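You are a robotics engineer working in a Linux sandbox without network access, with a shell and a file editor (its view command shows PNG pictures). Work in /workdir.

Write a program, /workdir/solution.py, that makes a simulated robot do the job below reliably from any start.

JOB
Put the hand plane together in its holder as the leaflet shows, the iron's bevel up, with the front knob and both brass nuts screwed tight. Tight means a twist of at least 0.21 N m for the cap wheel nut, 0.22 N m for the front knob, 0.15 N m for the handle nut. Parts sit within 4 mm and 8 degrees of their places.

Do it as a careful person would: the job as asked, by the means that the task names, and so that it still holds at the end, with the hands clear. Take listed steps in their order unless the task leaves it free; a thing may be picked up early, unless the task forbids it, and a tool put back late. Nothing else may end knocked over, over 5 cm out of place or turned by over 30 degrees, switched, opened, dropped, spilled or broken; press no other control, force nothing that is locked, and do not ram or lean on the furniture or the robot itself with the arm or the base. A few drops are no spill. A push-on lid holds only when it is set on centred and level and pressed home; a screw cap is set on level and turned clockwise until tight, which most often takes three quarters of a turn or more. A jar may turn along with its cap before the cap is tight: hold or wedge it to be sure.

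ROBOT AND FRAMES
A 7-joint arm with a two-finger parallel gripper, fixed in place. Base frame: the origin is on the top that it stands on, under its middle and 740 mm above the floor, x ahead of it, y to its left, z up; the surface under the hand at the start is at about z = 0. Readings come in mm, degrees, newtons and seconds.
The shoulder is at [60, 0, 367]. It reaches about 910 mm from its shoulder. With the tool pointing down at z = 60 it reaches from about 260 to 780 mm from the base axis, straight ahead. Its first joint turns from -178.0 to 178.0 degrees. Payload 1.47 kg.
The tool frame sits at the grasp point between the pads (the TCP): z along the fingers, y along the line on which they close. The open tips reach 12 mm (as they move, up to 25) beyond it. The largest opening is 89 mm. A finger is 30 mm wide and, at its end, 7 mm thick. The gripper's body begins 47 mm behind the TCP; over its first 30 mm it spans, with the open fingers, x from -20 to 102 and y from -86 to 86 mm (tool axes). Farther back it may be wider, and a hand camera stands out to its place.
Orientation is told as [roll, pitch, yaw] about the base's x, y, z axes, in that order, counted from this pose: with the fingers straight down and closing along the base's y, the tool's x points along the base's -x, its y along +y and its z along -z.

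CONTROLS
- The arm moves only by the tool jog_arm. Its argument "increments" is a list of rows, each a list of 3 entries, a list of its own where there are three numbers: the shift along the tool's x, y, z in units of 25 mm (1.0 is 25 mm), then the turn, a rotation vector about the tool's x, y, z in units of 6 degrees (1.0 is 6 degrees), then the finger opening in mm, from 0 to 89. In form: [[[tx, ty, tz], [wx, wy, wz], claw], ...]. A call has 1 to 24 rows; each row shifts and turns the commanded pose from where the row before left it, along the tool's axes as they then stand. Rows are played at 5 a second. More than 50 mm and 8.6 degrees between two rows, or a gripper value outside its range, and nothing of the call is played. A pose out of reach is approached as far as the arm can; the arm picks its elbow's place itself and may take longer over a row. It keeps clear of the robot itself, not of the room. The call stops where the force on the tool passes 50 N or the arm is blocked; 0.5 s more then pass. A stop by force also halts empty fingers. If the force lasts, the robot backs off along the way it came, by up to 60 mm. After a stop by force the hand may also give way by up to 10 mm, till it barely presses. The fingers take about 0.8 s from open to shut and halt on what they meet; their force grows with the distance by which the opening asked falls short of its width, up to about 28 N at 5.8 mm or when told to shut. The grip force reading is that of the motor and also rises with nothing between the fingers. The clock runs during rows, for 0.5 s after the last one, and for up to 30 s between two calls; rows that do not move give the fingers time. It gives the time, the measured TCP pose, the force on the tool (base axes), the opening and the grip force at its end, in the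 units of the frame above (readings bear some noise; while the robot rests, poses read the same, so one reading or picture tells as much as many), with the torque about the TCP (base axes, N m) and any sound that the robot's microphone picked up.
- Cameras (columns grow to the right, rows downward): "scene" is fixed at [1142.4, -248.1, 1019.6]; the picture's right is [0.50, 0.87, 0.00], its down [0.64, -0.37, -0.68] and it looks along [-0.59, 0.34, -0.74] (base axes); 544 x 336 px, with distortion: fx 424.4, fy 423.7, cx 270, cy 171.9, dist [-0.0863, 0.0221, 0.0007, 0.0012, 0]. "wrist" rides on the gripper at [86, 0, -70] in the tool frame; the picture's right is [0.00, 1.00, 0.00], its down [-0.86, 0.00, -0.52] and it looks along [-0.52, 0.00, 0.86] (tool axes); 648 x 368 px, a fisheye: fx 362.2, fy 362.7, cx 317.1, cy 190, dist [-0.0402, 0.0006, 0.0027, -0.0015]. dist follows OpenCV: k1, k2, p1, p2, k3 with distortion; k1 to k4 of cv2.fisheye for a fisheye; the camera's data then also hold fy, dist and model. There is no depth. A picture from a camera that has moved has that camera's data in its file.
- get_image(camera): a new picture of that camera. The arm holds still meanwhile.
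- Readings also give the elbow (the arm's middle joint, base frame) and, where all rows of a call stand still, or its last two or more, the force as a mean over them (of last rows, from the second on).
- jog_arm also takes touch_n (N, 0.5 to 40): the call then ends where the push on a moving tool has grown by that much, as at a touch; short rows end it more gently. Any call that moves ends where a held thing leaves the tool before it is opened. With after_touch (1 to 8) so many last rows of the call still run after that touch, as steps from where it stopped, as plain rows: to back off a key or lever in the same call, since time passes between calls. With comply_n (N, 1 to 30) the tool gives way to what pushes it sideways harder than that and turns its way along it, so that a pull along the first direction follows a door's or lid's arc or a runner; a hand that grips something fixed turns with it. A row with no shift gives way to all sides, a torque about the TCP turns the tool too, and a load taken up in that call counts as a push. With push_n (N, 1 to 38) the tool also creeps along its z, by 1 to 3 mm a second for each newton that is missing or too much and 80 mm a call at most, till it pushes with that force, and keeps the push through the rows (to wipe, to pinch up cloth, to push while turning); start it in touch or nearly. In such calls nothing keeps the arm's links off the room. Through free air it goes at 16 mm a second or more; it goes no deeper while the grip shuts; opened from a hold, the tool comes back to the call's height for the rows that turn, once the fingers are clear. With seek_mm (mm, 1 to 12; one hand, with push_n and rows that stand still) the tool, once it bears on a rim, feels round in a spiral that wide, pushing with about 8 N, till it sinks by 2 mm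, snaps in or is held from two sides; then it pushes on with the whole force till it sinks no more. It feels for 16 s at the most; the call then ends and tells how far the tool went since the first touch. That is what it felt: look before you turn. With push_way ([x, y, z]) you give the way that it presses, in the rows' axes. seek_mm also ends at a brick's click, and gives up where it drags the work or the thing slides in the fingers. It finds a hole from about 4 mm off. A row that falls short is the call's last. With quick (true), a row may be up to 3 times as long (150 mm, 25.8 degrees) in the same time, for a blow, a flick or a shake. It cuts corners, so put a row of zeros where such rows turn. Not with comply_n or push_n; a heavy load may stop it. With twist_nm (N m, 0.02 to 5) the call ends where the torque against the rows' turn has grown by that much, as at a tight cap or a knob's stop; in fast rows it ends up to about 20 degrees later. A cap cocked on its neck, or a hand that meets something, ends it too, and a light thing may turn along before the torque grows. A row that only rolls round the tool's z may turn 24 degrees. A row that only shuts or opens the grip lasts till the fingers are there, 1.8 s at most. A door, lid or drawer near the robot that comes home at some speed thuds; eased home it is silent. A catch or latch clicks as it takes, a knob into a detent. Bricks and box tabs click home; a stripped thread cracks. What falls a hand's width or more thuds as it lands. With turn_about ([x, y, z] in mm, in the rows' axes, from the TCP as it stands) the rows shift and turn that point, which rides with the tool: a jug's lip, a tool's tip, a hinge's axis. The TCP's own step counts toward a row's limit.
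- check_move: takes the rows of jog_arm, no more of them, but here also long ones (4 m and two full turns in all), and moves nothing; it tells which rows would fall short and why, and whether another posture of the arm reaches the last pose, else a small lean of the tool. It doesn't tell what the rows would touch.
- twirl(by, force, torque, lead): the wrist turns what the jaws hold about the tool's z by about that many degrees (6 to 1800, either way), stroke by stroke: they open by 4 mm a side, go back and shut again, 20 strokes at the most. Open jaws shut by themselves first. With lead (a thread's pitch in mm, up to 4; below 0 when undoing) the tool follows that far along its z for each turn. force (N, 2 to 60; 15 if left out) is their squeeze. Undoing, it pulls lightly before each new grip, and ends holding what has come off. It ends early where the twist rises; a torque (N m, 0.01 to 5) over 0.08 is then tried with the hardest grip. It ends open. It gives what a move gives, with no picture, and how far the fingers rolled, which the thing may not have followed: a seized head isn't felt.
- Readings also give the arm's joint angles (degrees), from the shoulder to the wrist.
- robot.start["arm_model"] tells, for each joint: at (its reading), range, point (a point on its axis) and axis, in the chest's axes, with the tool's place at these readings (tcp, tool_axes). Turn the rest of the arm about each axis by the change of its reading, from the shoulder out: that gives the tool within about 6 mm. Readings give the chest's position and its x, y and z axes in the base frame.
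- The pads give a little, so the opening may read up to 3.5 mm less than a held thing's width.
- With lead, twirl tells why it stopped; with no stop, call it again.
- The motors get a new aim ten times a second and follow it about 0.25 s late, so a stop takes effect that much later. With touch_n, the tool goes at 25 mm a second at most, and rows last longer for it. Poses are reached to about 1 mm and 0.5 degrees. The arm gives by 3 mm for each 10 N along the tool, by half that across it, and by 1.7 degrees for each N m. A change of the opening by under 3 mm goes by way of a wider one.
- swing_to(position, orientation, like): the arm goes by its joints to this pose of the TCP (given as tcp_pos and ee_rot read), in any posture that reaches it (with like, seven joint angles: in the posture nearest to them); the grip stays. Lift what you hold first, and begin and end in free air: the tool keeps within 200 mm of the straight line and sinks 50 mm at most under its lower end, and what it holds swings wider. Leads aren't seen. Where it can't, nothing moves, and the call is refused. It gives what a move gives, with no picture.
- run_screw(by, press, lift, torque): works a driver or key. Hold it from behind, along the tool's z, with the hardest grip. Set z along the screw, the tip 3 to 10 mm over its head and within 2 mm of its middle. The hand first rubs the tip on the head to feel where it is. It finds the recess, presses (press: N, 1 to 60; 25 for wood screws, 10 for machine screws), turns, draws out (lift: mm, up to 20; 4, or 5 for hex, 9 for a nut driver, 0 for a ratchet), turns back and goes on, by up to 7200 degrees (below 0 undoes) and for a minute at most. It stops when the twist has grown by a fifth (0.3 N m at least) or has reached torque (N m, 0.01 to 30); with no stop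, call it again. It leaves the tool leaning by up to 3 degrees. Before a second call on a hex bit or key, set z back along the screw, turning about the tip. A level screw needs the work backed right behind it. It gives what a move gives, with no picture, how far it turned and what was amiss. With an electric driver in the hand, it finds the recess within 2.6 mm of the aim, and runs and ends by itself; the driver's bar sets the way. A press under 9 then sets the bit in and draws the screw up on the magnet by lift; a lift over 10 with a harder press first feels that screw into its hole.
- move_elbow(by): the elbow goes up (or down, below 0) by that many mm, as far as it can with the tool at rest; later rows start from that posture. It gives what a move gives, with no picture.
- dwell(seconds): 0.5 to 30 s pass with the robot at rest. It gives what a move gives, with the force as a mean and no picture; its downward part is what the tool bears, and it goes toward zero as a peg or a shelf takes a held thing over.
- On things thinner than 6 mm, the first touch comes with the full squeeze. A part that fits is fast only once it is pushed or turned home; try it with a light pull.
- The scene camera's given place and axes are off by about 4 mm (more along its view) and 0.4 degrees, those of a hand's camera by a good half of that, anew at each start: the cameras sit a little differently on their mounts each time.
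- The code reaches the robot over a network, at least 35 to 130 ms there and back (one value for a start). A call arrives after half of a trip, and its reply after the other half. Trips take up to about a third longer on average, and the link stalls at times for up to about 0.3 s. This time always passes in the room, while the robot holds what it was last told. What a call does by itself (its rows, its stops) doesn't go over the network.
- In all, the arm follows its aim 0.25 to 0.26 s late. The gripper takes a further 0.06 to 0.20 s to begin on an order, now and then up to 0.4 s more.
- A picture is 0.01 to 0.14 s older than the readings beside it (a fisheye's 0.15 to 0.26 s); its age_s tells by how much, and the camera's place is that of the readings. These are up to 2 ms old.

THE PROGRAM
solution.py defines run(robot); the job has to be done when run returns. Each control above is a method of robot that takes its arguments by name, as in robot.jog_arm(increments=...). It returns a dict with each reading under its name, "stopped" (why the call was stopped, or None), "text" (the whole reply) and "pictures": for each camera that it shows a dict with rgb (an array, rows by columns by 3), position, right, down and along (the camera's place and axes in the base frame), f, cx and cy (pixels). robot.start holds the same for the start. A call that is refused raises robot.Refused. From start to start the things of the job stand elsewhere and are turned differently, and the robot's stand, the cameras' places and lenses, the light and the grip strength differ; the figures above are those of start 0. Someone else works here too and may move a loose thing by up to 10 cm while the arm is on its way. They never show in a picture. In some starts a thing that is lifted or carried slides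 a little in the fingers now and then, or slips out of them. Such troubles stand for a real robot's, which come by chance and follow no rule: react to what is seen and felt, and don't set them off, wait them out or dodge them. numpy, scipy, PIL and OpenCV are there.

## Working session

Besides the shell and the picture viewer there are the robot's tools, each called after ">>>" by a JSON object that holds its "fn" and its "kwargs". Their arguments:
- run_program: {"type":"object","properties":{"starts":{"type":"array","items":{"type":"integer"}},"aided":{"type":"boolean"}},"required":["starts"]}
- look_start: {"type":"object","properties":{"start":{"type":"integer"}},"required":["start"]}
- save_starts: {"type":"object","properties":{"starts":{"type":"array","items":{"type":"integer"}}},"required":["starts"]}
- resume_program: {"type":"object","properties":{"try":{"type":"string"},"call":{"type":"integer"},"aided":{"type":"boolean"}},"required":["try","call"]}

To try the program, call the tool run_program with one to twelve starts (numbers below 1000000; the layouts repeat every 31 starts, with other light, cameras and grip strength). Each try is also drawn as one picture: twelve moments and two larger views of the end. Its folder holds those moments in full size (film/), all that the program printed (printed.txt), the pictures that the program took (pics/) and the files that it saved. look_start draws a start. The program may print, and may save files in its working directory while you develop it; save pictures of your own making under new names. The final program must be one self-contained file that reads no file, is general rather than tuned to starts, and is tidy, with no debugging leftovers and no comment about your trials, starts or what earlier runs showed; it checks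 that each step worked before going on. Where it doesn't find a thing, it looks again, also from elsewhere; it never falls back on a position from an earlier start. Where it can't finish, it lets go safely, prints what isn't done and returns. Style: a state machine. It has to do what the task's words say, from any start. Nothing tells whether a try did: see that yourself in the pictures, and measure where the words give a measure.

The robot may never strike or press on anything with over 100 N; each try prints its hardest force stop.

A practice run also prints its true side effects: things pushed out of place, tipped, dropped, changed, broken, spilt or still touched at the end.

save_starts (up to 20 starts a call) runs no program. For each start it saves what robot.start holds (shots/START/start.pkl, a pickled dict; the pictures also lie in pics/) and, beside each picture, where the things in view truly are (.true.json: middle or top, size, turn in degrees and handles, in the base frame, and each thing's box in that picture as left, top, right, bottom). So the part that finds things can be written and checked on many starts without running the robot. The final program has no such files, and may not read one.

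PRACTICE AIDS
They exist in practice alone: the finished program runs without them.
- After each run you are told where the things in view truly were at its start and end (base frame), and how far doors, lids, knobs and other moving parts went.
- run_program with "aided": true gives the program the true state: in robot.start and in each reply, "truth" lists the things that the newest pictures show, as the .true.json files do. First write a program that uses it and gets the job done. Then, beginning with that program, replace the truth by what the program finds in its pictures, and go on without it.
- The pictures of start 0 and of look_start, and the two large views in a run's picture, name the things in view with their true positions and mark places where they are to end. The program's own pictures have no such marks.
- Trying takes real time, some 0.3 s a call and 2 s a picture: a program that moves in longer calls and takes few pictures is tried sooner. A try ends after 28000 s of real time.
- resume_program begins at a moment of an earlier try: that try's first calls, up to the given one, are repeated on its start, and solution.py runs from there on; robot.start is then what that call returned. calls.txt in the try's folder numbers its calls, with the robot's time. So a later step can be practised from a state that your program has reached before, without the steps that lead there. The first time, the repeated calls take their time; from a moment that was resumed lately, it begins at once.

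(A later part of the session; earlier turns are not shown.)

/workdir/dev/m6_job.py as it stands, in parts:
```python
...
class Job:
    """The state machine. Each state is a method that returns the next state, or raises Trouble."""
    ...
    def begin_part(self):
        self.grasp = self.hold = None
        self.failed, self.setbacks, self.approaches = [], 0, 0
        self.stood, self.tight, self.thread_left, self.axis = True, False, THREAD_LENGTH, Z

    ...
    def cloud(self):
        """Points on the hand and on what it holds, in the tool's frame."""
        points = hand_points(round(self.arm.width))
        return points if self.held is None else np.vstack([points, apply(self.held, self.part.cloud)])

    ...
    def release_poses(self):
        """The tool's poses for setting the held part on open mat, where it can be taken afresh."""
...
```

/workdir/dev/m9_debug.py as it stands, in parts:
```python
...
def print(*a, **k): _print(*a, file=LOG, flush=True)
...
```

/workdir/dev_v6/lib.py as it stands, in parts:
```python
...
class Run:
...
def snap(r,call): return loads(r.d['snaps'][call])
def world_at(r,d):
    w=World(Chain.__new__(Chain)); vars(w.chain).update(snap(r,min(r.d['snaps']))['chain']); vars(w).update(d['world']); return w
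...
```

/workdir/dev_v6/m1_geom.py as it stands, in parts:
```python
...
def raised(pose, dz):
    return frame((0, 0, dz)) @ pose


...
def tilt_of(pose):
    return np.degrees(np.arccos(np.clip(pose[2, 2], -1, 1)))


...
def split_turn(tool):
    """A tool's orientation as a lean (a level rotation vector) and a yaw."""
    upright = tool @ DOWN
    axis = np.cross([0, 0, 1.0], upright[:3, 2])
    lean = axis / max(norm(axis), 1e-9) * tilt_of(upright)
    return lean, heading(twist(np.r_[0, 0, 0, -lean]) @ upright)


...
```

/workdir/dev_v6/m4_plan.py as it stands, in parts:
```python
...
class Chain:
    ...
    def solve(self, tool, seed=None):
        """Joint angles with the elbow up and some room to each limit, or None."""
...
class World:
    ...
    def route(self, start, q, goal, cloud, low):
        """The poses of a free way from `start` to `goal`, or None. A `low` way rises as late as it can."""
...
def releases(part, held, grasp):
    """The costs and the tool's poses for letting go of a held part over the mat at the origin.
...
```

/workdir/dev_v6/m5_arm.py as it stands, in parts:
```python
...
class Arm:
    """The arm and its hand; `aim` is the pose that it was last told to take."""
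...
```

```bash
cd /workdir; cat dev/m4_plan.py
```

```text
# ---------------------------------------------------------------- planning

class Chain:
    """The arm's kinematics, from the model that the robot gives."""

    def __init__(self, start):
        model = start["arm_model"]
        chest = np.array(start["chest position"])
        self.at, self.range = np.array(model["at"]), np.array(model["range"])
        self.points, self.axes = np.array(model["point"]) + chest, np.array(model["axis"])
        self.axes /= norm(self.axes)[:, None]
        self.tool = frame(np.array(model["tcp"]) + chest)
        self.tool[:3, :3] = Rotation.from_matrix(np.array(model["tool_axes"]).T).as_matrix()

    def forward(self, q):
        """The tool's pose, and a point on each joint's axis with its direction."""
        turn, shift, points, axes = np.eye(3), np.zeros(3), [], []
        for point, axis, angle in zip(self.points, self.axes, np.radians(q - self.at)):
            points.append(turn @ point + shift)
            axes.append(turn @ axis)
            turn = turn @ cv2.Rodrigues(axis * angle)[0]
            shift = points[-1] - turn @ point
        pose = frame(shift)
        pose[:3, :3] = turn
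        return pose @ self.tool, np.array(points), np.array(axes)

    def solve(self, tool, seed=None):
        """Joint angles with the elbow up and some room to each limit, or None."""
        if norm(apply(tool, (0, 0, -247)) - SHOULDER) > 722:
            return None
        if seed is None:
            wrist = apply(tool, (0, 0, -247)) - SHOULDER
            way = np.degrees(np.arctan2(wrist[1], wrist[0]))
            far = norm(wrist[:2])
            q = np.array([way, np.interp(far, [200, 700], [0, 65]), 0, np.interp(far, [200, 700], [160, 55]),
                          0, 35, wrap(way - split_turn(tool)[1] - 180)])
        else:
            q = np.array(seed, float)
        for _ in range(40):
            pose, points, axes = self.forward(q)
            turn = cv2.Rodrigues(tool[:3, :3] @ pose[:3, :3].T)[0].ravel()
            error = np.r_[tool[:3, 3] - pose[:3, 3], 200 * turn]
            if norm(error) < 0.5:
                break
            jacobian = np.vstack([np.cross(axes, pose[:3, 3] - points).T, 200 * axes.T])
            gain = jacobian.T @ np.linalg.inv(jacobian @ jacobian.T + 30 * np.eye(6))
            relax = -0.3 * np.radians(q) * [0, 0, 1, 0, 0.1, 0, 0] * min(1.0, norm(error) / 20)
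            step = np.degrees(gain @ error + relax - gain @ (jacobian @ relax))
            q = q + step * min(1.0, 20 / np.abs(step).max())
        else:
            return None
        if seed is None:
            q[6] = wrap(q[6])
        roomy = np.all((q > self.range[:, 0] + 9) & (q < self.range[:, 1] - 9))
        return q if roomy and q[3] > 36 else None

    def poses_through(self, postures, step=3.0):
        """The tool's poses while the joints go evenly from each posture to the next."""
        return [self.forward(q)[0] for a, b in zip(postures, postures[1:])
                for q in np.linspace(a, b, int(norm(b - a) / step) + 2)[1:]]

    def forearm(self, q):
        """Points along the links from the elbow to the flange."""
        points = self.forward(q)[1]
        return np.vstack([np.linspace(points[3], points[4], 6), np.linspace(points[4], points[6], 4)])


LINK_RADIUS = 58
PALM = np.vstack([box_points((-27, -53, -80), (27, 53, -42), 10), box_points((-37, -53, -150), (37, 53, -80)),
                  box_points((-57, -21, -115), (-35, 21, -75), 10), box_points((75, -14, -100), (108, 14, -61), 10),
                  np.linspace((38, 0, -124), (80, 0, -90), 7)])


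@functools.cache
def hand_points(opening):
    tip, side = tip_reach(opening), opening / 2
    knuckle = np.array([0, np.interp(opening, [10, 89], [57, 88]), np.interp(opening, [10, 60, 89], [-38, -52, -68])])
    finger = np.vstack([box_points((-15, side, tip - 15), (15, side + 7, tip), 6),
                        box_points((-15, side, tip - 48), (15, side + 13, tip - 15), 8),
                        *(np.linspace((x, side + 13, tip - 38), knuckle + (x, 0, 0), 6) for x in (-8, 8)),
                        np.linspace(knuckle, (0, 50, -88), 4)])
    return np.vstack([finger, finger * [1, -1, 1], PALM])


class World:
    """What is known of the bench, and the free room that it leaves."""

    def __init__(self, chain):
        self.chain = chain
        self.holder = self.plane = self.leaflet = self.rest = None
        self.loose = {}
        self.fitted = []

    def height_of(self, part, point):
        """The height of what a part near this point lies on."""
        resting = part is IRON and (self.rest is None or norm((point - self.rest[:3, 3])[:2]) < 45)
        return REST_HEIGHT if resting else 0.0

    def stands(self, part, pose):
        """Whether a part at this pose stands the right way up on the mat or on its rest."""
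        return tilt_of(pose) < 6 and abs(pose[2, 3] - self.height_of(part, pose[:3, 3])) < 3

    def room_distance(self, points):
        """The distance of each point from the robot's stand, the walls and the leaflet."""
        found = [box_distance(points, (-135, -130, 60), (135, 210, 100)) - 5,
                 post_distance(points, (0, 0), 112, 70), post_distance(points, SHOULDER[:2], 66, 420),
                 post_distance(points, (-100, 165), 45, 2000)]
        if self.holder is not None:
            local = apply(inv(self.holder), points)
            found += [BACK_WALL - local[:, 1], SIDE_WALLS - np.abs(local[:, 0])]
        if self.leaflet is not None:
            local = apply(inv(self.leaflet), points)
            lean = np.radians(LEAFLET_LEAN)
            found.append(np.maximum(
                box_distance(local, (-LEAFLET_WIDTH / 2, 0, 0), (LEAFLET_WIDTH / 2, LEAFLET_DEPTH, LEAFLET_HEIGHT)),
                local[:, 2] * np.sin(lean) - local[:, 1] * np.cos(lean)))
        return np.min(found, axis=0)

    def clearance(self, points, without=None):
        """The least distance of the points from anything but the bench top and one part."""
        least = self.room_distance(points).min()
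        points = points[points[:, 2] < 200]
        if len(points) == 0:
            return least
        found = [part.distance(pose, points) for part, pose in self.loose.items() if part is not without]
        if self.rest is not None:
            found.append(IRON_REST.distance(self.rest, points))
        if self.plane is not None:
            found.append(PLANE.distance(self.plane, points))
            found += [part.distance(self.plane @ part.seat, points) for part in self.fitted]
        return min([least] + [d.min() for d in found])

    def free(self, tool, q, cloud, margin, without=None, link_margin=LINK_RADIUS):
        points = apply(tool, cloud)
        links = self.chain.forearm(q)
        return (points[:, 2].min() > min(margin, 0.0) - 0.5 and self.clearance(points, without) > margin
                and self.clearance(links) > link_margin and links[:, 2].min() > 100)

    def posture(self, tool, cloud, margin, without=None):
        """The joint angles at a pose if the arm reaches it and stands free there, else None."""
        if self.clearance(apply(tool, cloud), without) <= margin:
            return None
        q = self.chain.solve(tool)
        return q if q is not None and self.free(tool, q, cloud, margin, without) else None

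    def route(self, start, q, goal, cloud, low):
        """The poses of a free way from `start` to `goal`, or None. A `low` way rises as late as it can."""
        q_goal = self.chain.solve(goal)
        if q_goal is None:
            return None
        a, b = start[:3, 3], goal[:3, 3]
        turn = wrap(split_turn(goal)[1] - split_turn(start)[1])
        expected = (q_goal[0] + q_goal[2] - q[0] - q[2]) - (q_goal[6] - q[6])
        turn += 360 * round((expected - turn) / 360)
        ends = [self.clearance(apply(pose, cloud)) for pose in (start, goal)]
        between = (a[:2] + b[:2]) / 2 - SHOULDER[:2]
        detours = [[], [SHOULDER[:2] + between / max(norm(between), 1) * 420]]
        if self.holder is not None:
            xa, xb = (apply(inv(self.holder), p)[0] for p in (a, b))
            detours += [[apply(self.holder, (x, y, 0))[:2] for x in xs]
                        for y in (-40, -180) for xs in ([xa], [xb], [xa, xb], [0])]
        below = max(pose[2, 3] - apply(pose, cloud)[:, 2].min() for pose in (start, goal))
        back = (a - b) * (1, 1, 0) / max(norm((a - b)[:2]), 130)
        tries = [[a, np.r_[b[:2], a[2]] + d * back, b + d * back, b] for d in (100, 130) if low and b[2] > a[2] + 25]
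        tries.append([a, b])
        for height in (below + 75, below + 160, below + 220, below + 300):
            z = max(height, min(a[2], b[2]))
            tries += [[a, np.r_[a[:2], max(z, a[2])], *(np.r_[xy, z] for xy in via), np.r_[b[:2], max(z, b[2])], b]
                      for via in detours]
        for corners in tries:
            poses = interpolate(start, goal, corners, turn)
            if self.follows(poses, q, cloud, (a, b), ends):
                return poses
        return None

    def follows(self, poses, q, cloud, ends, end_clearances):
        """Whether the arm gets through these poses; the margin shrinks towards tight ends."""
        margins = [min([20.0] + [0.7 * c - 1 + 0.15 * norm(pose[:3, 3] - p)
                                 for p, c in zip(ends, end_clearances)]) for pose in poses]
        if any(self.clearance(apply(pose, cloud)) <= m for pose, m in zip(poses, margins)):
            return False
        misses, link_margin = 0, min(self.clearance(self.chain.forearm(q)) - 3, LINK_RADIUS)
        for i, (pose, margin) in enumerate(zip(poses, margins)):
            solved = self.chain.solve(pose, q)
            if solved is None and misses == i and i < 4:
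                misses += 1
                continue
            if solved is None or not self.free(pose, solved, cloud, margin, link_margin=link_margin):
                return False
            q = solved
        return True


def interpolate(start, goal, corners, turn, step=22.0, step_turn=4.0):
    """Poses along the corners; the hand turns on all legs but an upright first and last one."""
    (lean_a, yaw), (lean_b, _) = split_turn(start), split_turn(goal)
    legs = list(zip(corners, corners[1:]))
    shares = np.array([norm((b - a)[:2]) + 1e-3 * (len(legs) == 1 or 0 < i < len(legs) - 1)
                       for i, (a, b) in enumerate(legs)])
    done = np.r_[0, np.cumsum(shares)] / shares.sum()
    swing = abs(turn) + norm(lean_b - lean_a)
    poses = []
    for (a, b), s0, s1 in zip(legs, done, done[1:]):
        n = int(np.ceil(max(norm(b - a) / step, swing * (s1 - s0) / step_turn) / 2)) * 2
        for u in np.arange(1, n + 1) / max(n, 1):
            s = s0 + (s1 - s0) * u
            poses.append(tool_pose(a + (b - a) * u, yaw + turn * s, lean_a + (lean_b - lean_a) * s))
    return poses or [goal]


def hover_over(tool, distance):
    """The pose from which the hand comes in to a grasp."""
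    return tool @ frame((0, 0, -distance))


def can_pick(world, part, pose, grasp, margin=3):
    """Whether the hand gets to a grasp, with the fingers open, and away again."""
    tool, cloud = pose @ grasp.tool, hand_points(grasp.opening)
    return (world.clearance(apply(tool, hand_points(grasp.width)), part) > margin - 1
            and all(world.posture(hover_over(tool, h), cloud, margin + h / 15, part) is not None
                    for h in (0, 15, 35, 70))
            and all(part.distance(pose, apply(hover_over(tool, h), cloud)).min() > 2 for h in range(0, 60, 10)))


RELEASE_TURNS = np.array([frame(pitch=lean, roll=roll) @ DOWN
                          for lean in range(-70, 71, 5) for roll in (0, -10, 10, -20, 20, -30, 30)])


@functools.cache
def hand_corners(width, opening):
    points = np.vstack([hand_points(width), hand_points(opening)])
    return points[ConvexHull(points).vertices]


def releases(part, held, grasp):
    """The costs and the tool's poses for letting go of a held part over the mat at the origin.

    The cheapest leave the part upright, with the least way to fall and the least lean of the hand.
    """
    turns = np.concatenate([[moved_to(inv(held), 0)], RELEASE_TURNS])
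    ups = turns[:, 2, :3].T
    part_low = (apply(held, part.corners) @ ups).min(0)
    height = np.maximum(-part_low, 1 - (hand_corners(grasp.width, grasp.opening) @ ups).min(0))
    tilt, lean = (np.degrees(np.arccos(np.clip(c, -1, 1))) for c in (held[:3, 2] @ ups, -ups[2]))
    turns[:, :3, 3] = -turns[:, :3, :3] @ apply(held, part.middle)
    turns[:, 2, 3] = height
    costs = tilt / 4 + np.clip(tilt - 5, 0, 8) / 2 + (height + part_low) / 3 + lean / 30 + np.maximum(lean - 70, 0)
    return costs, turns


def pad_contact(part, grasp):
    """How surely the pads meet the part face to face, from 0 to 1."""
    points = apply(inv(grasp.tool), part.skin)
    depth = tip_reach(grasp.width) - points[:, 2]
    inset = np.min([depth, 34 - depth, 15 - np.abs(points[:, 0])], 0)
    between = (np.abs(points[:, 0]) < 15) & (depth > 0) & (depth < 48)
    faces = []
    for side in (-1, 1):
        out = np.where(between, side * points[:, 1], -np.inf)
        if abs(out.max() - grasp.width / 2) > 2:
            return 0.0
        faces.append(np.flatnonzero(out > out.max() - 0.6))
        faces[-1] = faces[-1][np.argsort(-inset[faces[-1]])[:40]]
    askew = norm(points[faces[0], None, ::2] - points[faces[1], ::2]).min()
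    return min(1.0, *(inset[face[0]] / 6 for face in faces)) * (askew < 2 + 0.33 * grasp.width)


def fetches(part, pose):
    """Grasps that bring a part to a better place or stand it up, the most promising first."""
    found = []
    for pinch in part.pinches:
        for axis in pinch.directions(pose):
            slope = np.degrees(np.arcsin(np.clip(axis[2], -1, 1)))
            base = frame(apply(pose, pinch.centre), np.degrees(np.arctan2(-axis[0], axis[1])), roll=slope)
            for lean, side, roll, (depth, play) in itertools.product(
                    range(-70, 71, 10) if abs(slope) < 50 else (), (0, 180), (0, -7, 7, -13, 13, -19, 19),
                    ((13, 15), (9, 15), (5, 15), (11, 8), (7, 8), (3, 8))):
                tips = base @ frame(pitch=lean) @ frame(yaw=side, roll=roll) @ frame((0, 0, -depth))
                grasp = Grasp(tips, pinch.width, play=play)
                lowest = apply(grasp.tool, hand_corners(grasp.width, grasp.opening))[:, 2].min()
                grasp.tool = inv(pose) @ raised(grasp.tool, max(0, 1 - lowest))
                if (contact := pad_contact(part, grasp)) > 0.4:
                    grasp.cost = (pinch.cost + abs(lean) / 20 + abs(roll) / 4 + abs(slope) / 10 + (15 - play) / 5
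                                  + 4 * (1 - contact) + releases(part, inv(grasp.tool), grasp)[0].min())
                    found.append(grasp)
    return sorted(found, key=lambda grasp: grasp.cost)


def pushes(world, part, pose, length=60):
    """Straight pushes with shut fingers, as the tool's first and last pose; those that free a part most come first."""
    found, cloud = [], hand_points(0)
    for way in range(0, 360, 30):
        lane = frame(apply(pose, part.middle) * (1, 1, 0), way)
        points = apply(inv(lane) @ pose, part.skin)
        room = [min(world.clearance(apply(pose, part.cloud) + d * lane[:3, 0] + 3 * Z, part),
                    world.room_distance(apply(lane, [(d, 0, 90)]))[0] - 70) for d in (15, 30, 45)]
        for height, yaw in itertools.product(np.arange(1.5, points[:, 2].max() - 1, 4), (90, -90, 0, 180)):
            met = points[(np.abs(points[:, 1]) < 7) & (points[:, 2] > height + 1), 0]
            if len(met):
                first = lane @ tool_pose((met.min() - (12 if yaw % 180 else 20), 0, height + tip_reach(0)), yaw)
                cost = height / 4 - min(room) - min(room[-1], 30) / 2
                found.append((cost, first, frame(length * lane[:3, 0]) @ first))
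    for _, first, last in sorted(found, key=lambda f: f[0]):
        way_in = [raised(first, h) for h in (0, 20, 50)]
        if (all(part.distance(pose, apply(tool, cloud)).min() > 2 for tool in way_in)
                and all(world.posture(tool, cloud, 1, part) is not None
                        for tool in way_in + list(np.linspace(first, last, 7)))):
            yield first, last
```

```bash
cd /workdir/dev; cat sh.py; python3 sh.py 41.99 v 36 37 38 39 40 41; cp ../pics/o.png ../pics/o99.png; python3 sh.py 41.30 v 70 71 72 73 74 75; cat m2_parts.py
```

```text
"""sh.py RUN [s|v] [from to | list] : shows (model overlays) or raw views"""
from lib import *
r=Run(sys.argv[1]); mode=sys.argv[2]; sel=eval('np.r_[%s]'%sys.argv[3]) if len(sys.argv)>3 else None
if mode=='s':
    ims=[label(draw(r.view(i),[(NAMED[n].pieces,NAMED[n].marks,pose,(0,255,0))],crop=480,zoom=2),'%d %s'%(i,st)) for i,n,pose,st in r.shows if sel is None or i in sel]
    grid(ims,'o',4)
else:
    z=float(sys.argv[4]) if len(sys.argv)>4 else 1
    ims=[label(cv2.resize(bright(r.view(i).rgb,.7),None,fx=z,fy=z,interpolation=cv2.INTER_CUBIC),'%d %s'%(i,r.d['views'][i]['state'])) for i in (range(len(r)) if sel is None else sel)]
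    grid(ims,'o',max(1,int(3/z)))
# ---------------------------------------------------------------- the things

def ring(centre, radius, axis=2, n=32):
    a = np.linspace(0, 2 * np.pi, n, endpoint=False)
    flat = np.c_[radius * np.cos(a), radius * np.sin(a), np.zeros(n)]
    return np.roll(flat, axis + 1, axis=1) + centre


def lathe(profile, x=0.0):
    return np.vstack([ring((x, 0, z), r) for r, z in profile])


def prism(outline, half_width):
    return np.array([(x, y, z) for x, z in outline for y in (-half_width, half_width)], float)


def block(low, high):
    return np.array(list(itertools.product(*zip(low, high))), float)


def oval(front, rear, half_width, z, power=3.0):
    """A level section between an ellipse and a rectangle."""
    unit = ring((0, 0, 0), 1.0)[:, :2]
    unit = np.sign(unit) * np.abs(unit) ** (2 / power)
    return np.c_[(front + rear) / 2 + unit[:, 0] * (rear - front) / 2, unit[:, 1] * half_width,
                 np.full(len(unit), z)]


def loft(sections):
    return [np.vstack([oval(*a), oval(*b)]) for a, b in zip(sections, sections[1:])]


def mirrored(pieces, axes=(1,)):
    for axis in axes:
        pieces = pieces + [piece * (1 - 2 * np.eye(3)[axis]) for piece in pieces]
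    return pieces


def tip_reach(opening):
    """How far the fingertips reach beyond the TCP."""
    return float(np.interp(opening, [0, 20, 35, 50, 70, 89], [24.8, 25.2, 24.5, 23.0, 19.0, 12.4]))


class Grasp:
    """A way to hold a part: the fingertips' pose in the part's frame, and the width between them."""

    def __init__(self, tips, width, cost=0.0, play=15):
        self.width, self.cost, self.opening = width, cost, min(width + play, 89)
        self.tool = tips @ DOWN @ frame((0, 0, -tip_reach(width)))


class Pinch:
    """A place where the pads can squeeze a part: `across` two faces, or `around` a round section."""

    def __init__(self, centre, width, across=None, around=None, cost=0.0):
        self.centre, self.width, self.across, self.around, self.cost = centre, width, across, around, cost

    def directions(self, pose):
        """The lines along which the fingers may close, for the part at this pose."""
        if self.around is None:
            return [pose[:3, :3] @ self.across / norm(self.across)]
        axis = pose[:3, :3] @ self.around
        level = np.cross(axis, (1e-6, 0, 1))
        return [apply(twist(np.r_[0, 0, 0, axis * turn]), level / norm(level)) for turn in range(0, 180, 30)]


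class Solid:
    """A thing made of convex pieces."""

    def __init__(self, pieces):
        self.pieces, points = pieces, np.vstack(pieces)
        self.corners = points[ConvexHull(points).vertices]
        self.low, self.high = points.min(0), points.max(0)
        self.middle, self.size = (self.low + self.high) / 2, norm(self.high - self.low)
        self.bounds = [(piece.min(0), piece.max(0), np.unique(ConvexHull(piece).equations.round(4), axis=0))
                       for piece in pieces]

    def distance(self, pose, points):
        """Each point's distance from the thing at a pose; below zero inside it."""
        local = apply(inv(pose), points)
        out = box_distance(local, self.low, self.high)
        near = local[out < 60]
        if len(near):
            out[out < 60] = np.min(
                [np.maximum(box_distance(near, low, high), (near @ faces[:, :3].T + faces[:, 3]).max(1))
                 for low, high, faces in self.bounds], 0)
        return out


class Part(Solid):
    """A loose part, with its colour, its marks (circles on it) and its seat in the plane's frame.

    `nose` is the x of the hole or head that goes in first, `rims` are the heights over the seat
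    at which the part may catch. It is fitted with one of `grasps`; where none of them will do,
    it is taken at one of `pinches` and first stood in a better place.
    """

    def __init__(self, name, tint, pieces, marks, seat, nose, rims, grasps, pinches, torque=None):
        super().__init__(pieces)
        self.name, self.tint, self.marks, self.seat = name, np.array(tint), marks, seat
        self.nose, self.rims = np.array([nose, 0, 0]), rims
        self.grasps, self.pinches, self.torque = grasps, pinches, torque
        self.round = torque is not None
        self.skin = skin_of(pieces)
        self.cloud = thin_out(self.skin, 150)


def skin_of(pieces, count=4000):
    """Points strewn evenly over convex pieces."""
    chance = np.random.default_rng(0)
    faces = np.vstack([piece[ConvexHull(piece).simplices] for piece in pieces])
    areas = norm(np.cross(faces[:, 1] - faces[:, 0], faces[:, 2] - faces[:, 0]))
    return np.einsum("nk,nkd->nd", chance.dirichlet([1] * 3, count), chance.choice(faces, count, p=areas / areas.sum()))


def thin_out(points, count):
    """So many of the points, as far apart as may be."""
    chosen, gaps = [], norm(points - points.mean(0))
    for _ in range(count):
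        chosen.append(points[gaps.argmax()])
        gaps = np.minimum(gaps, norm(points - chosen[-1]))
    return np.array(chosen)


def bore(x, radius, height):
    return [ring((x, 0, z), radius) for z in (0, height)]


def all_round(height, width):
    return [Grasp(frame((0, 0, height), yaw), width) for yaw in range(0, 360, 30)]


def on_bed(hole_x, lift):
    """The seat of a part that lies `lift` above the bed with its hole over the cap stud."""
    return frame((CAP_STUD, 0, BED_Z), pitch=-BED_SLOPE) @ frame(
        (lift * np.tan(np.radians(BED_SLOPE)) - hole_x, 0, lift))


BED_SLOPE, BED_Z = 12.0, 18.9
FRONT_PIN, FRONT_STUD, CAP_STUD, POCKET, REAR_PIN, ROD = -126.0, -105.0, -32.2, 2.8, 79.6, 106.0
ROD_TOP, BOSS_Z, REST_HEIGHT = 127.0, 18.0, 14.0
SCREWS = np.array([(-105, -40.7, 14.2), (-105, 40.7, 14.2), (105, -40.7, 14.2), (105, 40.7, 14.2),
                   (-155.9, 0, 14.2), (155.9, 0, 14.2)])
THREAD_LENGTH, THREAD_PITCH = 6.1, 1.0
X, Y, Z = np.eye(3)
BRASS, ROSEWOOD = (0.31, -0.28), (0.68, -0.27)

ADJUSTER = Part(
    "depth adjuster", (0.32, -0.2),
    [lathe([(6.8, 0), (6.8, 11)], -26.4), lathe([(2, 11), (2, 20.5)], -26.4),
     np.vstack([ring((x, 0, 9), 2.5, 0) for x in (-21, 15.2)]),
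     np.vstack([ring((x, 0, 9), 9, 0) for x in (15.2, 33)])],
    bore(-26.4, 6.8, 11), frame((POCKET + 26.4, 0, 12)), -26.4, (15.5, 12),
    [Grasp(frame((23, 0, 5.0), 0, -14), 18), Grasp(frame((23, 0, 5.8), 180, 18), 18, cost=1)],
    [Pinch((24, 0, 9), 18, around=X), Pinch((-26.4, 0, 6), 13.6, around=Z, cost=3),
     Pinch((0, 0, 7), 66.2, X, cost=2)])
IRON = Part(
    "plane iron", (0.3, -0.02),
    [prism([(-53, 0), (53, 0), (53, 4.8), (-46.5, 4.8)], 25.5)],
    bore(-18.5, 4.25, 4.8) + bore(16.3, 3.75, 4.8), on_bed(-18.5, 0), -18.5, (30.5, 7),
    [Grasp(frame((48, 0, -0.8)), 51), Grasp(frame((48, 0, -0.8), 0, 8), 51, cost=0.5)],
    [Pinch((x, 0, 2.4), 51, Y, cost=abs(x) / 30) for x in (-38, -20, 0, 20, 40)])
CAP = Part(
    "lever cap", (1.0, -0.09),
    [prism([(-36.4, 0), (9.2, 0), (11.4, 9.1), (-22.4, 16.3)], 21.8),
     prism([(5.2, 10.9), (10.3, 18.7), (21, 22.7), (33.8, 21), (36.5, 17), (32.6, 12.5), (27.9, 10.4), (7, 10)], 11.7)],
    [apply(frame((-11.5, 0, 13.9), pitch=BED_SLOPE), ring((0, 0, 0), 3.85)), ring((-14.5, 0, 0), 3.85)],
    on_bed(-14.5, 4.8), -14.5, (25.5,),
    [Grasp(frame((25, 0, 10.5), 0, 6), 24), Grasp(frame((25, 0, 11.5), 180, 8), 24, cost=1)],
    [Pinch((-10, 0, 7), 43.6, Y), Pinch((27, 0, 17), 23.4, Y, cost=1),
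     Pinch((-17, 0, 7.5), 15.8, (0.1, 0, 1), cost=2)])
WHEEL_NUT = Part(
    "cap wheel nut", BRASS,
    [lathe([(6.7, 0), (6.7, 17.4)]), lathe([(14.5, 17.4), (14.5, 27.8)])],
    bore(0, 3.1, 27.8) + [ring((0, 0, z), 14.2) for z in (17.4, 27.8)], frame((CAP_STUD, 0, 38.7)), 0, (10,),
    all_round(18.5, 30), [Pinch((0, 0, 22.6), 29, around=Z), Pinch((0, 0, 13.9), 27.8, Z, cost=3)], torque=0.21)
LEVER = Part(
    "mouth lever", BRASS,
    [block((-23.8, -10.8, 0), (23.2, 10.8, 2.7)), block((-23.8, -10.8, 0), (-18.5, 10.8, 19.3))],
    bore(-9, 2.8, 2.7) + bore(12, 3.7, 2.7), frame((FRONT_STUD - 12, 0, BOSS_Z)), 12, (16, 6.5),
    [Grasp(frame((-14, 0, 1.3), 180), 22), Grasp(frame((-14, 0, 1.3)), 22, cost=0.5)],
    [Pinch((-21, 0, 10), 21.6, Y), Pinch((-21.2, 0, 13), 5.3, X, cost=1), Pinch((0, 0, 1.4), 21.6, Y, cost=1),
     Pinch((-0.3, 0, 1.4), 47, X, cost=2), Pinch((8, 0, 1.4), 2.7, Z, cost=3)])
KNOB = Part(
    "front knob", ROSEWOOD,
    [lathe([(12.9, 0), (12.9, 3.4), (9.5, 12)]), lathe([(9.5, 12), (10.1, 17)]),
     lathe([(10.1, 17), (13.6, 22), (17.1, 28), (18.5, 33), (19, 38), (18.2, 43), (16.5, 47), (14.1, 50.5),
            (4.9, 53.1)])],
    [ring((0, 0, 53.1), 4.9), ring((0, 0, 0), 12.6)], frame((FRONT_STUD, 0, BOSS_Z + 3)), 0, (13,),
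    all_round(25, 38), [Pinch((0, 0, 37), 38, around=Z)], torque=0.22)
HANDLE = Part(
    "plane handle", ROSEWOOD,
    loft([(-33.7, 33.7, 11.8, 0, 5), (-33.9, 33.4, 11.8, 9, 5), (-29.5, 28.8, 11.1, 13, 4), (-13.3, 25.3, 11.7, 19, 3),
          (-13.3, 24, 11.6, 30, 3), (-14.6, 21.7, 11.8, 43, 3), (-20.9, 15.3, 11.8, 67, 3), (-23.2, 13.2, 11.9, 78, 3),
          (-23.9, 18.2, 11.8, 88, 3), (-22.1, 34, 11.5, 97, 3), (-18.2, 32.3, 9.2, 100, 3)]),
    bore(0, 3.4, 99.9), frame((ROD, 0, BOSS_Z)), 0, (108.5, 10),
    [Grasp(frame((-3, 0, 66)), 24), Grasp(frame((-3, 0, 66), 180), 24, cost=0.5)],
    [Pinch((-4, 0, 76), 23.7, Y), Pinch((0, 0, 55), 23.7, Y, cost=0.5), Pinch((0.4, 0, 55), 35.3, (1, 0, 0.26), cost=3),
     Pinch((5.6, 0, 94), 56.6, X, cost=2), Pinch((0, 0, 5), 67.3, X, cost=4)])
HANDLE_NUT = Part(
    "handle nut", BRASS,
    [lathe([(10.15, 0), (10.15, 14), (9.7, 14.4)])],
    bore(0, 3.15, 14.4) + bore(0, 9.7, 14.4), frame((ROD, 0, BOSS_Z + 100)), 0, (8.5,),
    all_round(3.5, 21), [Pinch((0, 0, 7.2), 20.3, around=Z), Pinch((0, 0, 7.2), 14.4, Z, cost=3)], torque=0.15)
# The handle nut looks the same either way up, but takes the thread one way only.
NUT_REVERSED = frame((0, 0, 14.4), roll=180)
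PARTS = [ADJUSTER, IRON, CAP, WHEEL_NUT, LEVER, KNOB, HANDLE, HANDLE_NUT]

LEAFLET_WIDTH, LEAFLET_DEPTH, LEAFLET_HEIGHT, LEAFLET_LEAN = 420.0, 193.0, 265.0, 27.0
BACK_WALL, SIDE_WALLS, BENCH_FRONT = 320.0, 630.0, -490.0
SHOULDER = np.array([60.0, 0.0, 367.0])

PLANE = Solid(
    [block((-167, -53, 0), (167, 53, 6)), block((-145, -31, 6), (145, 31, 12)),
     block((-143, -16, 12), (-86, 16, BOSS_Z)), block((70, -14, 12), (143, 14, BOSS_Z)),
     prism([(-66, 11), (17, 11), (17, 29.3), (-66, 12)], 27), lathe([(4, 12), (4, ROD_TOP)], ROD)]
    + [lathe([(3, 12), (3, top)], x)
       for x, top in ((FRONT_PIN, 24.5), (FRONT_STUD, 34), (CAP_STUD, 49), (REAR_PIN, 28))]
    + mirrored([block((81, 31, 6), (129, 50, 14.2)), block((143, 0, 6), (166, 31, 15))], (0, 1))
    + mirrored([block((-145, 27, 6), (145, 31, 20)),
                prism([(-92, 20), (-55, 41), (-25, 44), (2, 37), (31, 20)], 2) + (0, 29, 0)]))
IRON_REST = Solid([block((-40, -18, 0), (40, 18, REST_HEIGHT))])
STAND = [block((-135, -130, 66), (135, 210, 100)), lathe([(112, 0), (112, 66)]),
         lathe([(66, 100), (66, 420)], SHOULDER[0])]
LEAFLET = [np.array([(x, y, z) for x in (-LEAFLET_WIDTH / 2, LEAFLET_WIDTH / 2)
                     for y, z in ((0, 0), (LEAFLET_DEPTH, 0), (135, LEAFLET_HEIGHT))])]

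bash: 10254 Killed                     python3 sh.py 41.99 v 36 37 38 39 40 41
bash: 10259 Killed                     python3 sh.py 41.30 v 70 71 72 73 74 75
```

View /workdir/pics/o99.png

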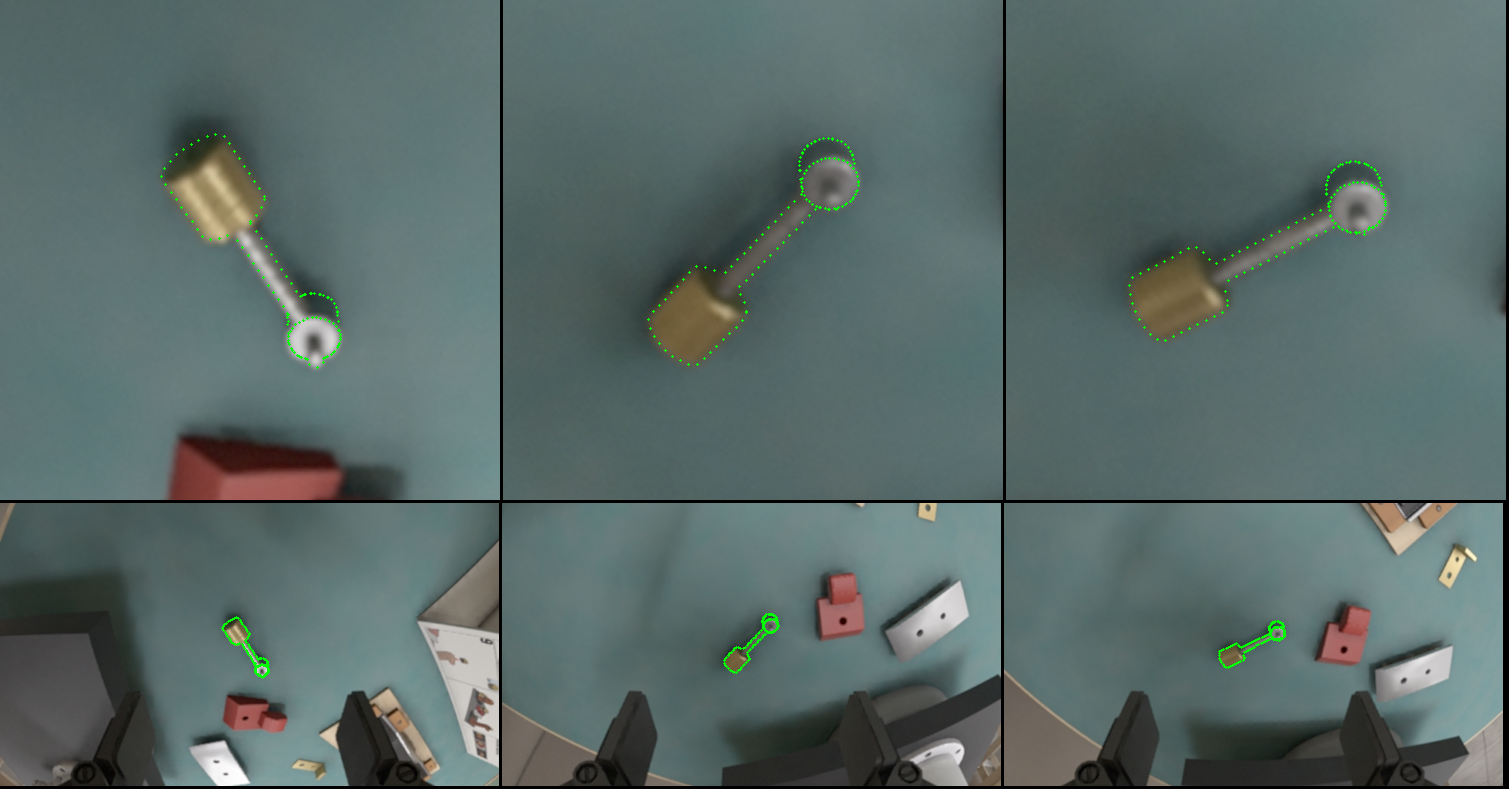

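View /workdir/pics/o.png

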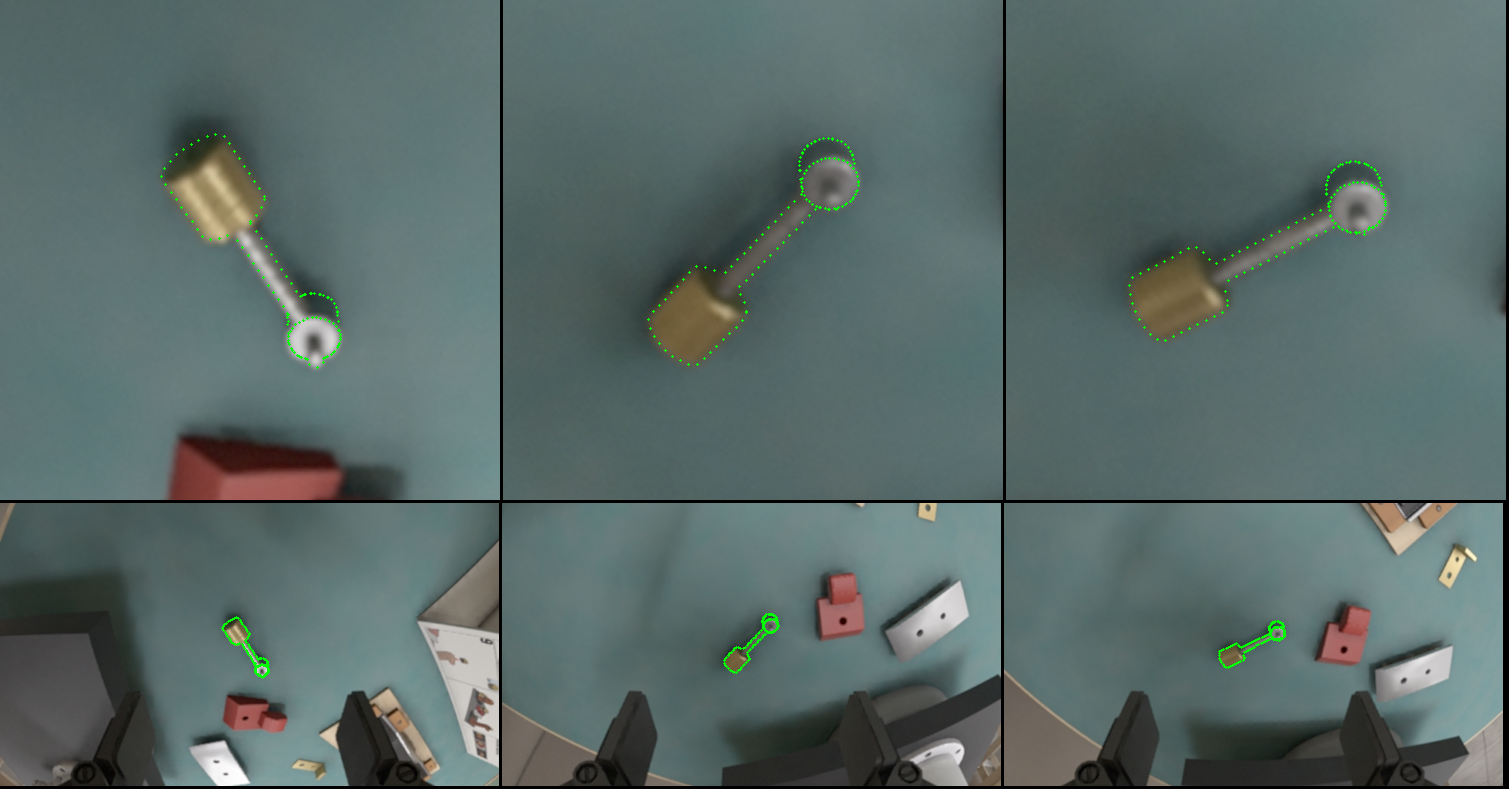

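```bash
cd /workdir/dev; python3 sh.py 41.99 v 36,37,38,39,40,41; cp ../pics/o.png ../pics/o99.png; python3 sh.py 41.30 v 70,71,72,73,74,75; cat lib.py
```

```text
(742, 1953, 3)
(742, 1953, 3)
import time,sys,pickle,glob
exec(''.join(open('/workdir/dev/'+f).read() for f in ('m1_geom.py','m2_parts.py','m3_vision.py','m4_plan.py')))
from truth import *
from cam import save,sheet,bright
np.set_printoptions(suppress=True,precision=2,linewidth=200)
BODY={12:(500,300,0),13:(530,-35,-45),16:(500,400,0),18:(450,350,0)}
def world_of(s):
    T=things(s); w=World(Chain(start(s%31)))
    if 'plane body' in T: b=T['plane body']; w.holder=w.plane=frame((*b['centre'][:2],0),b['yaw'])
    else: w.holder=w.plane=frame((*BODY[s%31][:2],0),BODY[s%31][2])
    l=T.get('leaflet'); w.leaflet=(frame((*l['centre'][:2],0),l['yaw']) if l else w.holder@frame((0,200,0)))@frame((0,-96.5,0))
    for p in PARTS: t=T[p.name]; w.loose[p]=frame((*t['centre'][:2],14 if p is IRON else 0),t['yaw'])
    w.rest=raised(w.loose[IRON],-14)
    return w
def draw(view,items,crop=None,zoom=3,g=.7):
    im=bright(view.rgb,g); im=cv2.resize(im,None,fx=zoom,fy=zoom,interpolation=cv2.INTER_CUBIC); allp=[]
    for pieces,marks,pose,col in items:
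        p,n,o=outline(view,pieces,marks,pose,view.fingers())
        if len(p)==0: continue
        px=(view.project(apply(pose,p))+.5)*zoom-.5; allp.append(px)
        for q in px: cv2.circle(im,tuple(np.round(q).astype(int)),1,col,-1)
    if crop and allp:
        c=np.vstack(allp); c=((c.min(0)+c.max(0))/2).astype(int); im=np.pad(im,((crop,crop),(crop,crop),(0,0)))[c[1]+crop//2:c[1]+crop//2+crop,c[0]+crop//2:c[0]+crop//2+crop]
    return im
NAMED={p.name:p for p in PARTS}
class Run:
    def __init__(s,n):
        n,st=(str(n).split('.')+['*'])[:2]; s.dir=glob.glob('/workdir/runs/%03d_start%s'%(int(n),st))[0]; s.d=pickle.load(open(s.dir+'/dbg.pkl','rb')); s.start=int(re.search(r'start(\d+)',s.dir).group(1))
        s.mount,s.plane,s.shows=s.d['mount'],s.d['plane'],s.d['shows']
    def view(s,i,mount=None):
        v=s.d['views'][i]; return View(dict(v['picture'],rgb=cv2.imdecode(v['picture']['rgb'],1)),v['tool'],s.mount if mount is None else mount,v['opening'])
    def __len__(s): return len(s.d['views'])
import re
def label(im,t): cv2.putText(im,t,(4,16),0,.5,(255,255,0),1); return im
def grid(ims,name,n=4): sheet([ims[i:i+n] for i in range(0,len(ims),n)],name)
import io
def note(*a): print('  ',*a)
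def loads(b):
    O={p.name:p for p in PARTS}; O.update(Hold=Hold,Grasp=Grasp)
    class Un(pickle.Unpickler):
        def persistent_load(s,k):
            if '/' in k:
                n,i=k.split('/'); g=O[n].grasps; return g[min(int(i),len(g)-1)]
            return O[k]
    return Un(io.BytesIO(b)).load()
def snap(r,call): return loads(r.d['snaps'][call])
def world_at(r,d):
    w=World(Chain.__new__(Chain)); vars(w.chain).update(snap(r,min(r.d['snaps']))['chain']); vars(w).update(d['world']); return w
def exam(r,k):
    e=loads(r.d['exams'][k]); views=[]
    for i,b in e['views']:
        v=r.view(i); v.index=i; v.before=None if b is None else r.view(b); views.append(v)
    return views,world_at(r,e),e['part'],e['spot'],e['truth']
```

View /workdir/pics/o99.png

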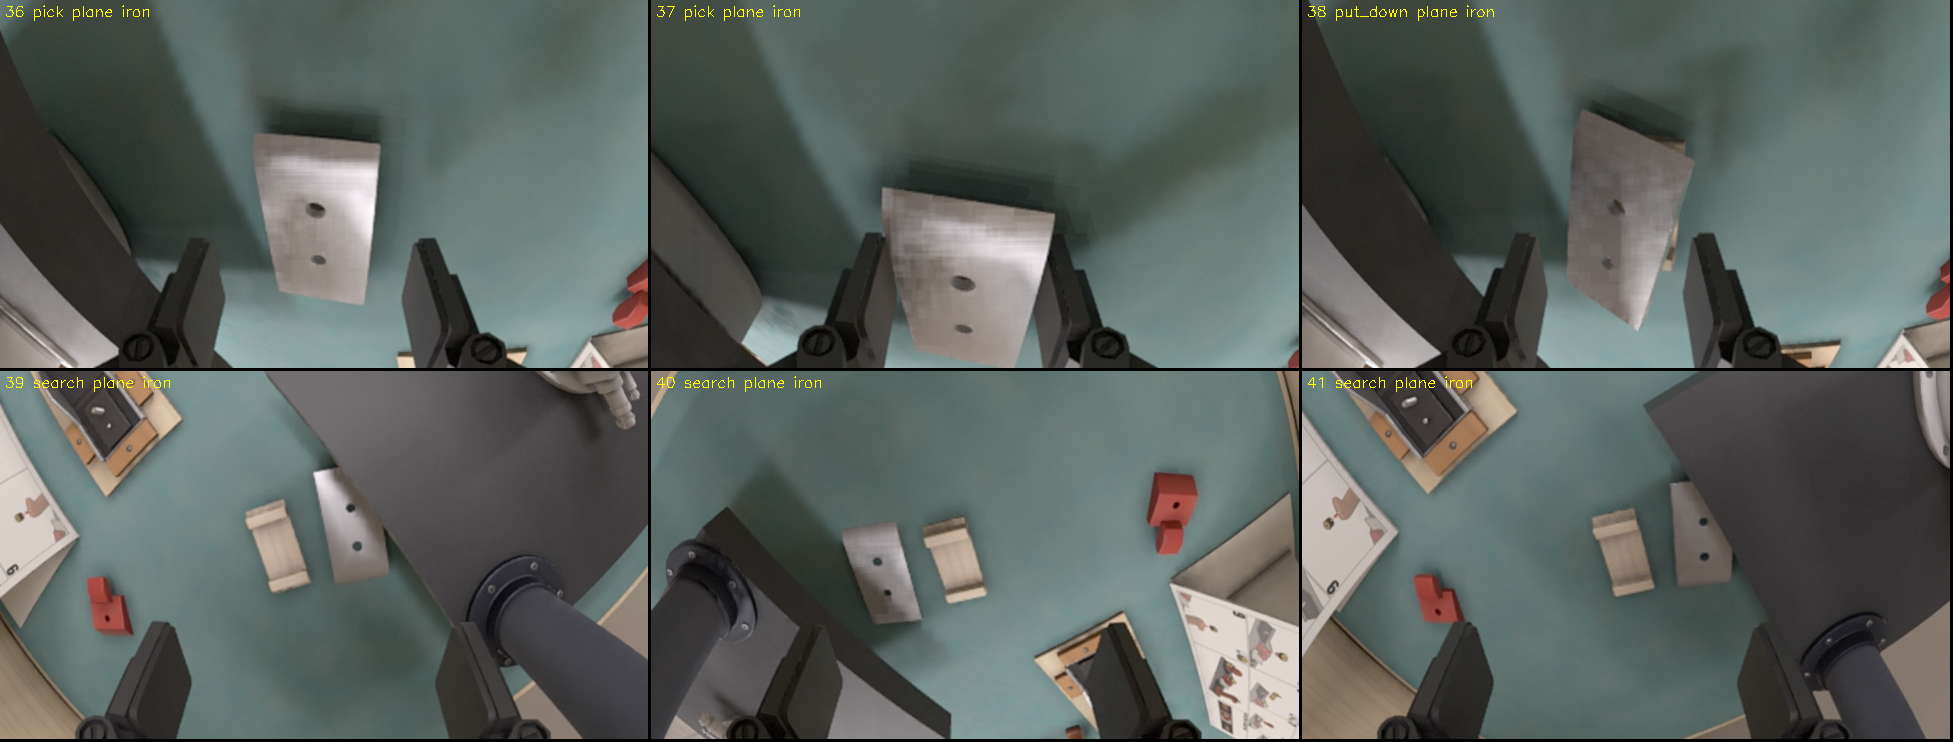

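View /workdir/pics/o.png

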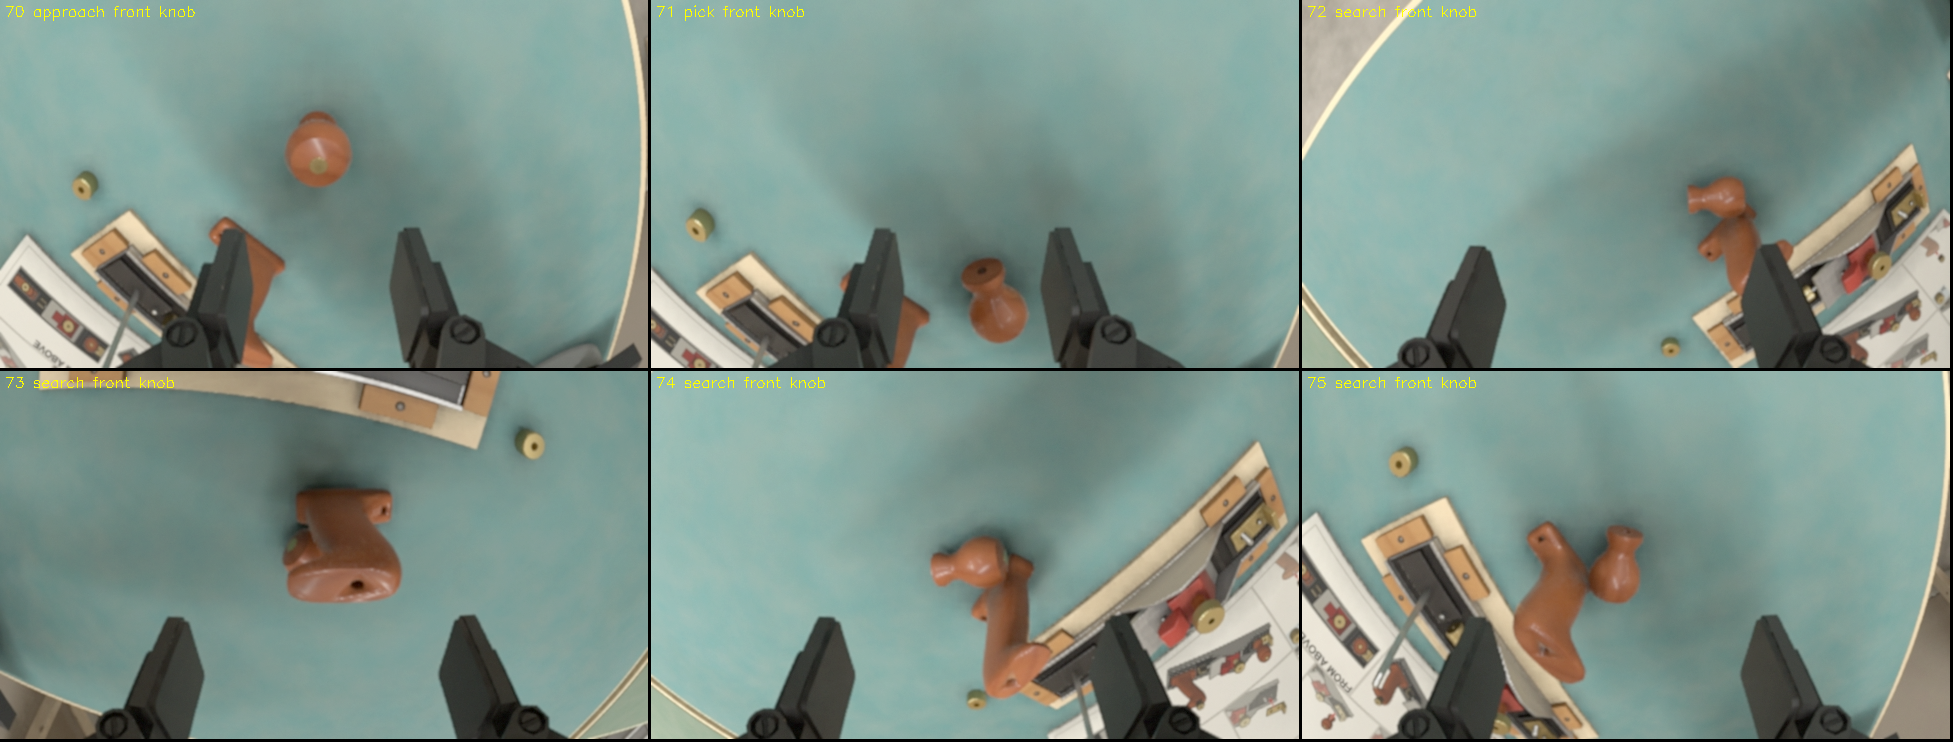

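```bash
cd /workdir/dev; nproc; free -g | head -2; cat > job.py <<'E'
from lib import *
def show(*a): pass
exec(open('/workdir/dev/m5_arm.py').read()); exec(open('/workdir/dev/m6_job.py').read())
def job_at(r,call):
    d=snap(r,call); j=Job.__new__(Job); j.arm=Arm.__new__(Arm); vars(j.arm).update(d['arm']); j.arm.control=None
    j.world=world_at(r,d); j.begin_part(); vars(j).update(d['job']); return j
E
cat > t30.py <<'E'
from job import *
r=Run('41.93'); j=job_at(r,311)
print(j.arm.tool[:3,3], j.arm.joints, split_turn(j.arm.tool))
costs,turns=releases(j.part,j.held,j.grasp)
for i in np.argsort(costs)[[0,2,6,15,40]]: print(costs[i], split_turn(turns[i]), turns[i][:3,3], tilt_of(turns[i]@j.held))
t=time.time(); L=list(itertools.islice(j.release_poses(),30)); print(len(L),time.time()-t)
for tool in L:
    g=raised(tool,30); print(tool[:3,3], np.round(split_turn(tool)[0]), round(split_turn(tool)[1]), j.world.chain.solve(g), j.world.route(j.arm.tool,j.arm.joints,g,j.cloud(),True) is not None)
E
python3 t30.py
```

```text
2
               total        used        free      shared  buff/cache   available
Mem:               3           0           3           0           0           3
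[491.9 144.4  76.5] [ 22.4  25.   -8.  135.9 -72.3   6.9 -78. ] (array([ -5.12, -19.23,   0.  ]), np.float64(-15.182457263474413))
2.3204449005224395 (array([40.56, 56.57, -0.  ]), np.float64(-35.641198035814966)) [ 14.62 -10.48  29.74] 0.0
3.320003420584987 (array([ 0., 65.,  0.]), np.float64(0.0)) [16.65  0.   31.63] 4.613347015673282
4.179491344843266 (array([-12.49,  64.2 ,   0.  ]), np.float64(6.380322450333492)) [16.35  3.89 31.62] 5.9990891972453735
9.011227622702254 (array([-36.82,  57.8 ,   0.  ]), np.float64(19.374316748172575)) [13.94 11.19 30.97] 12.302482320037624
12.515392079383595 (array([-38.09,  62.  ,   0.  ]), np.float64(21.252599150522773)) [15.28 11.19 35.94] 10.258282955347136
0 9.770317554473877
```

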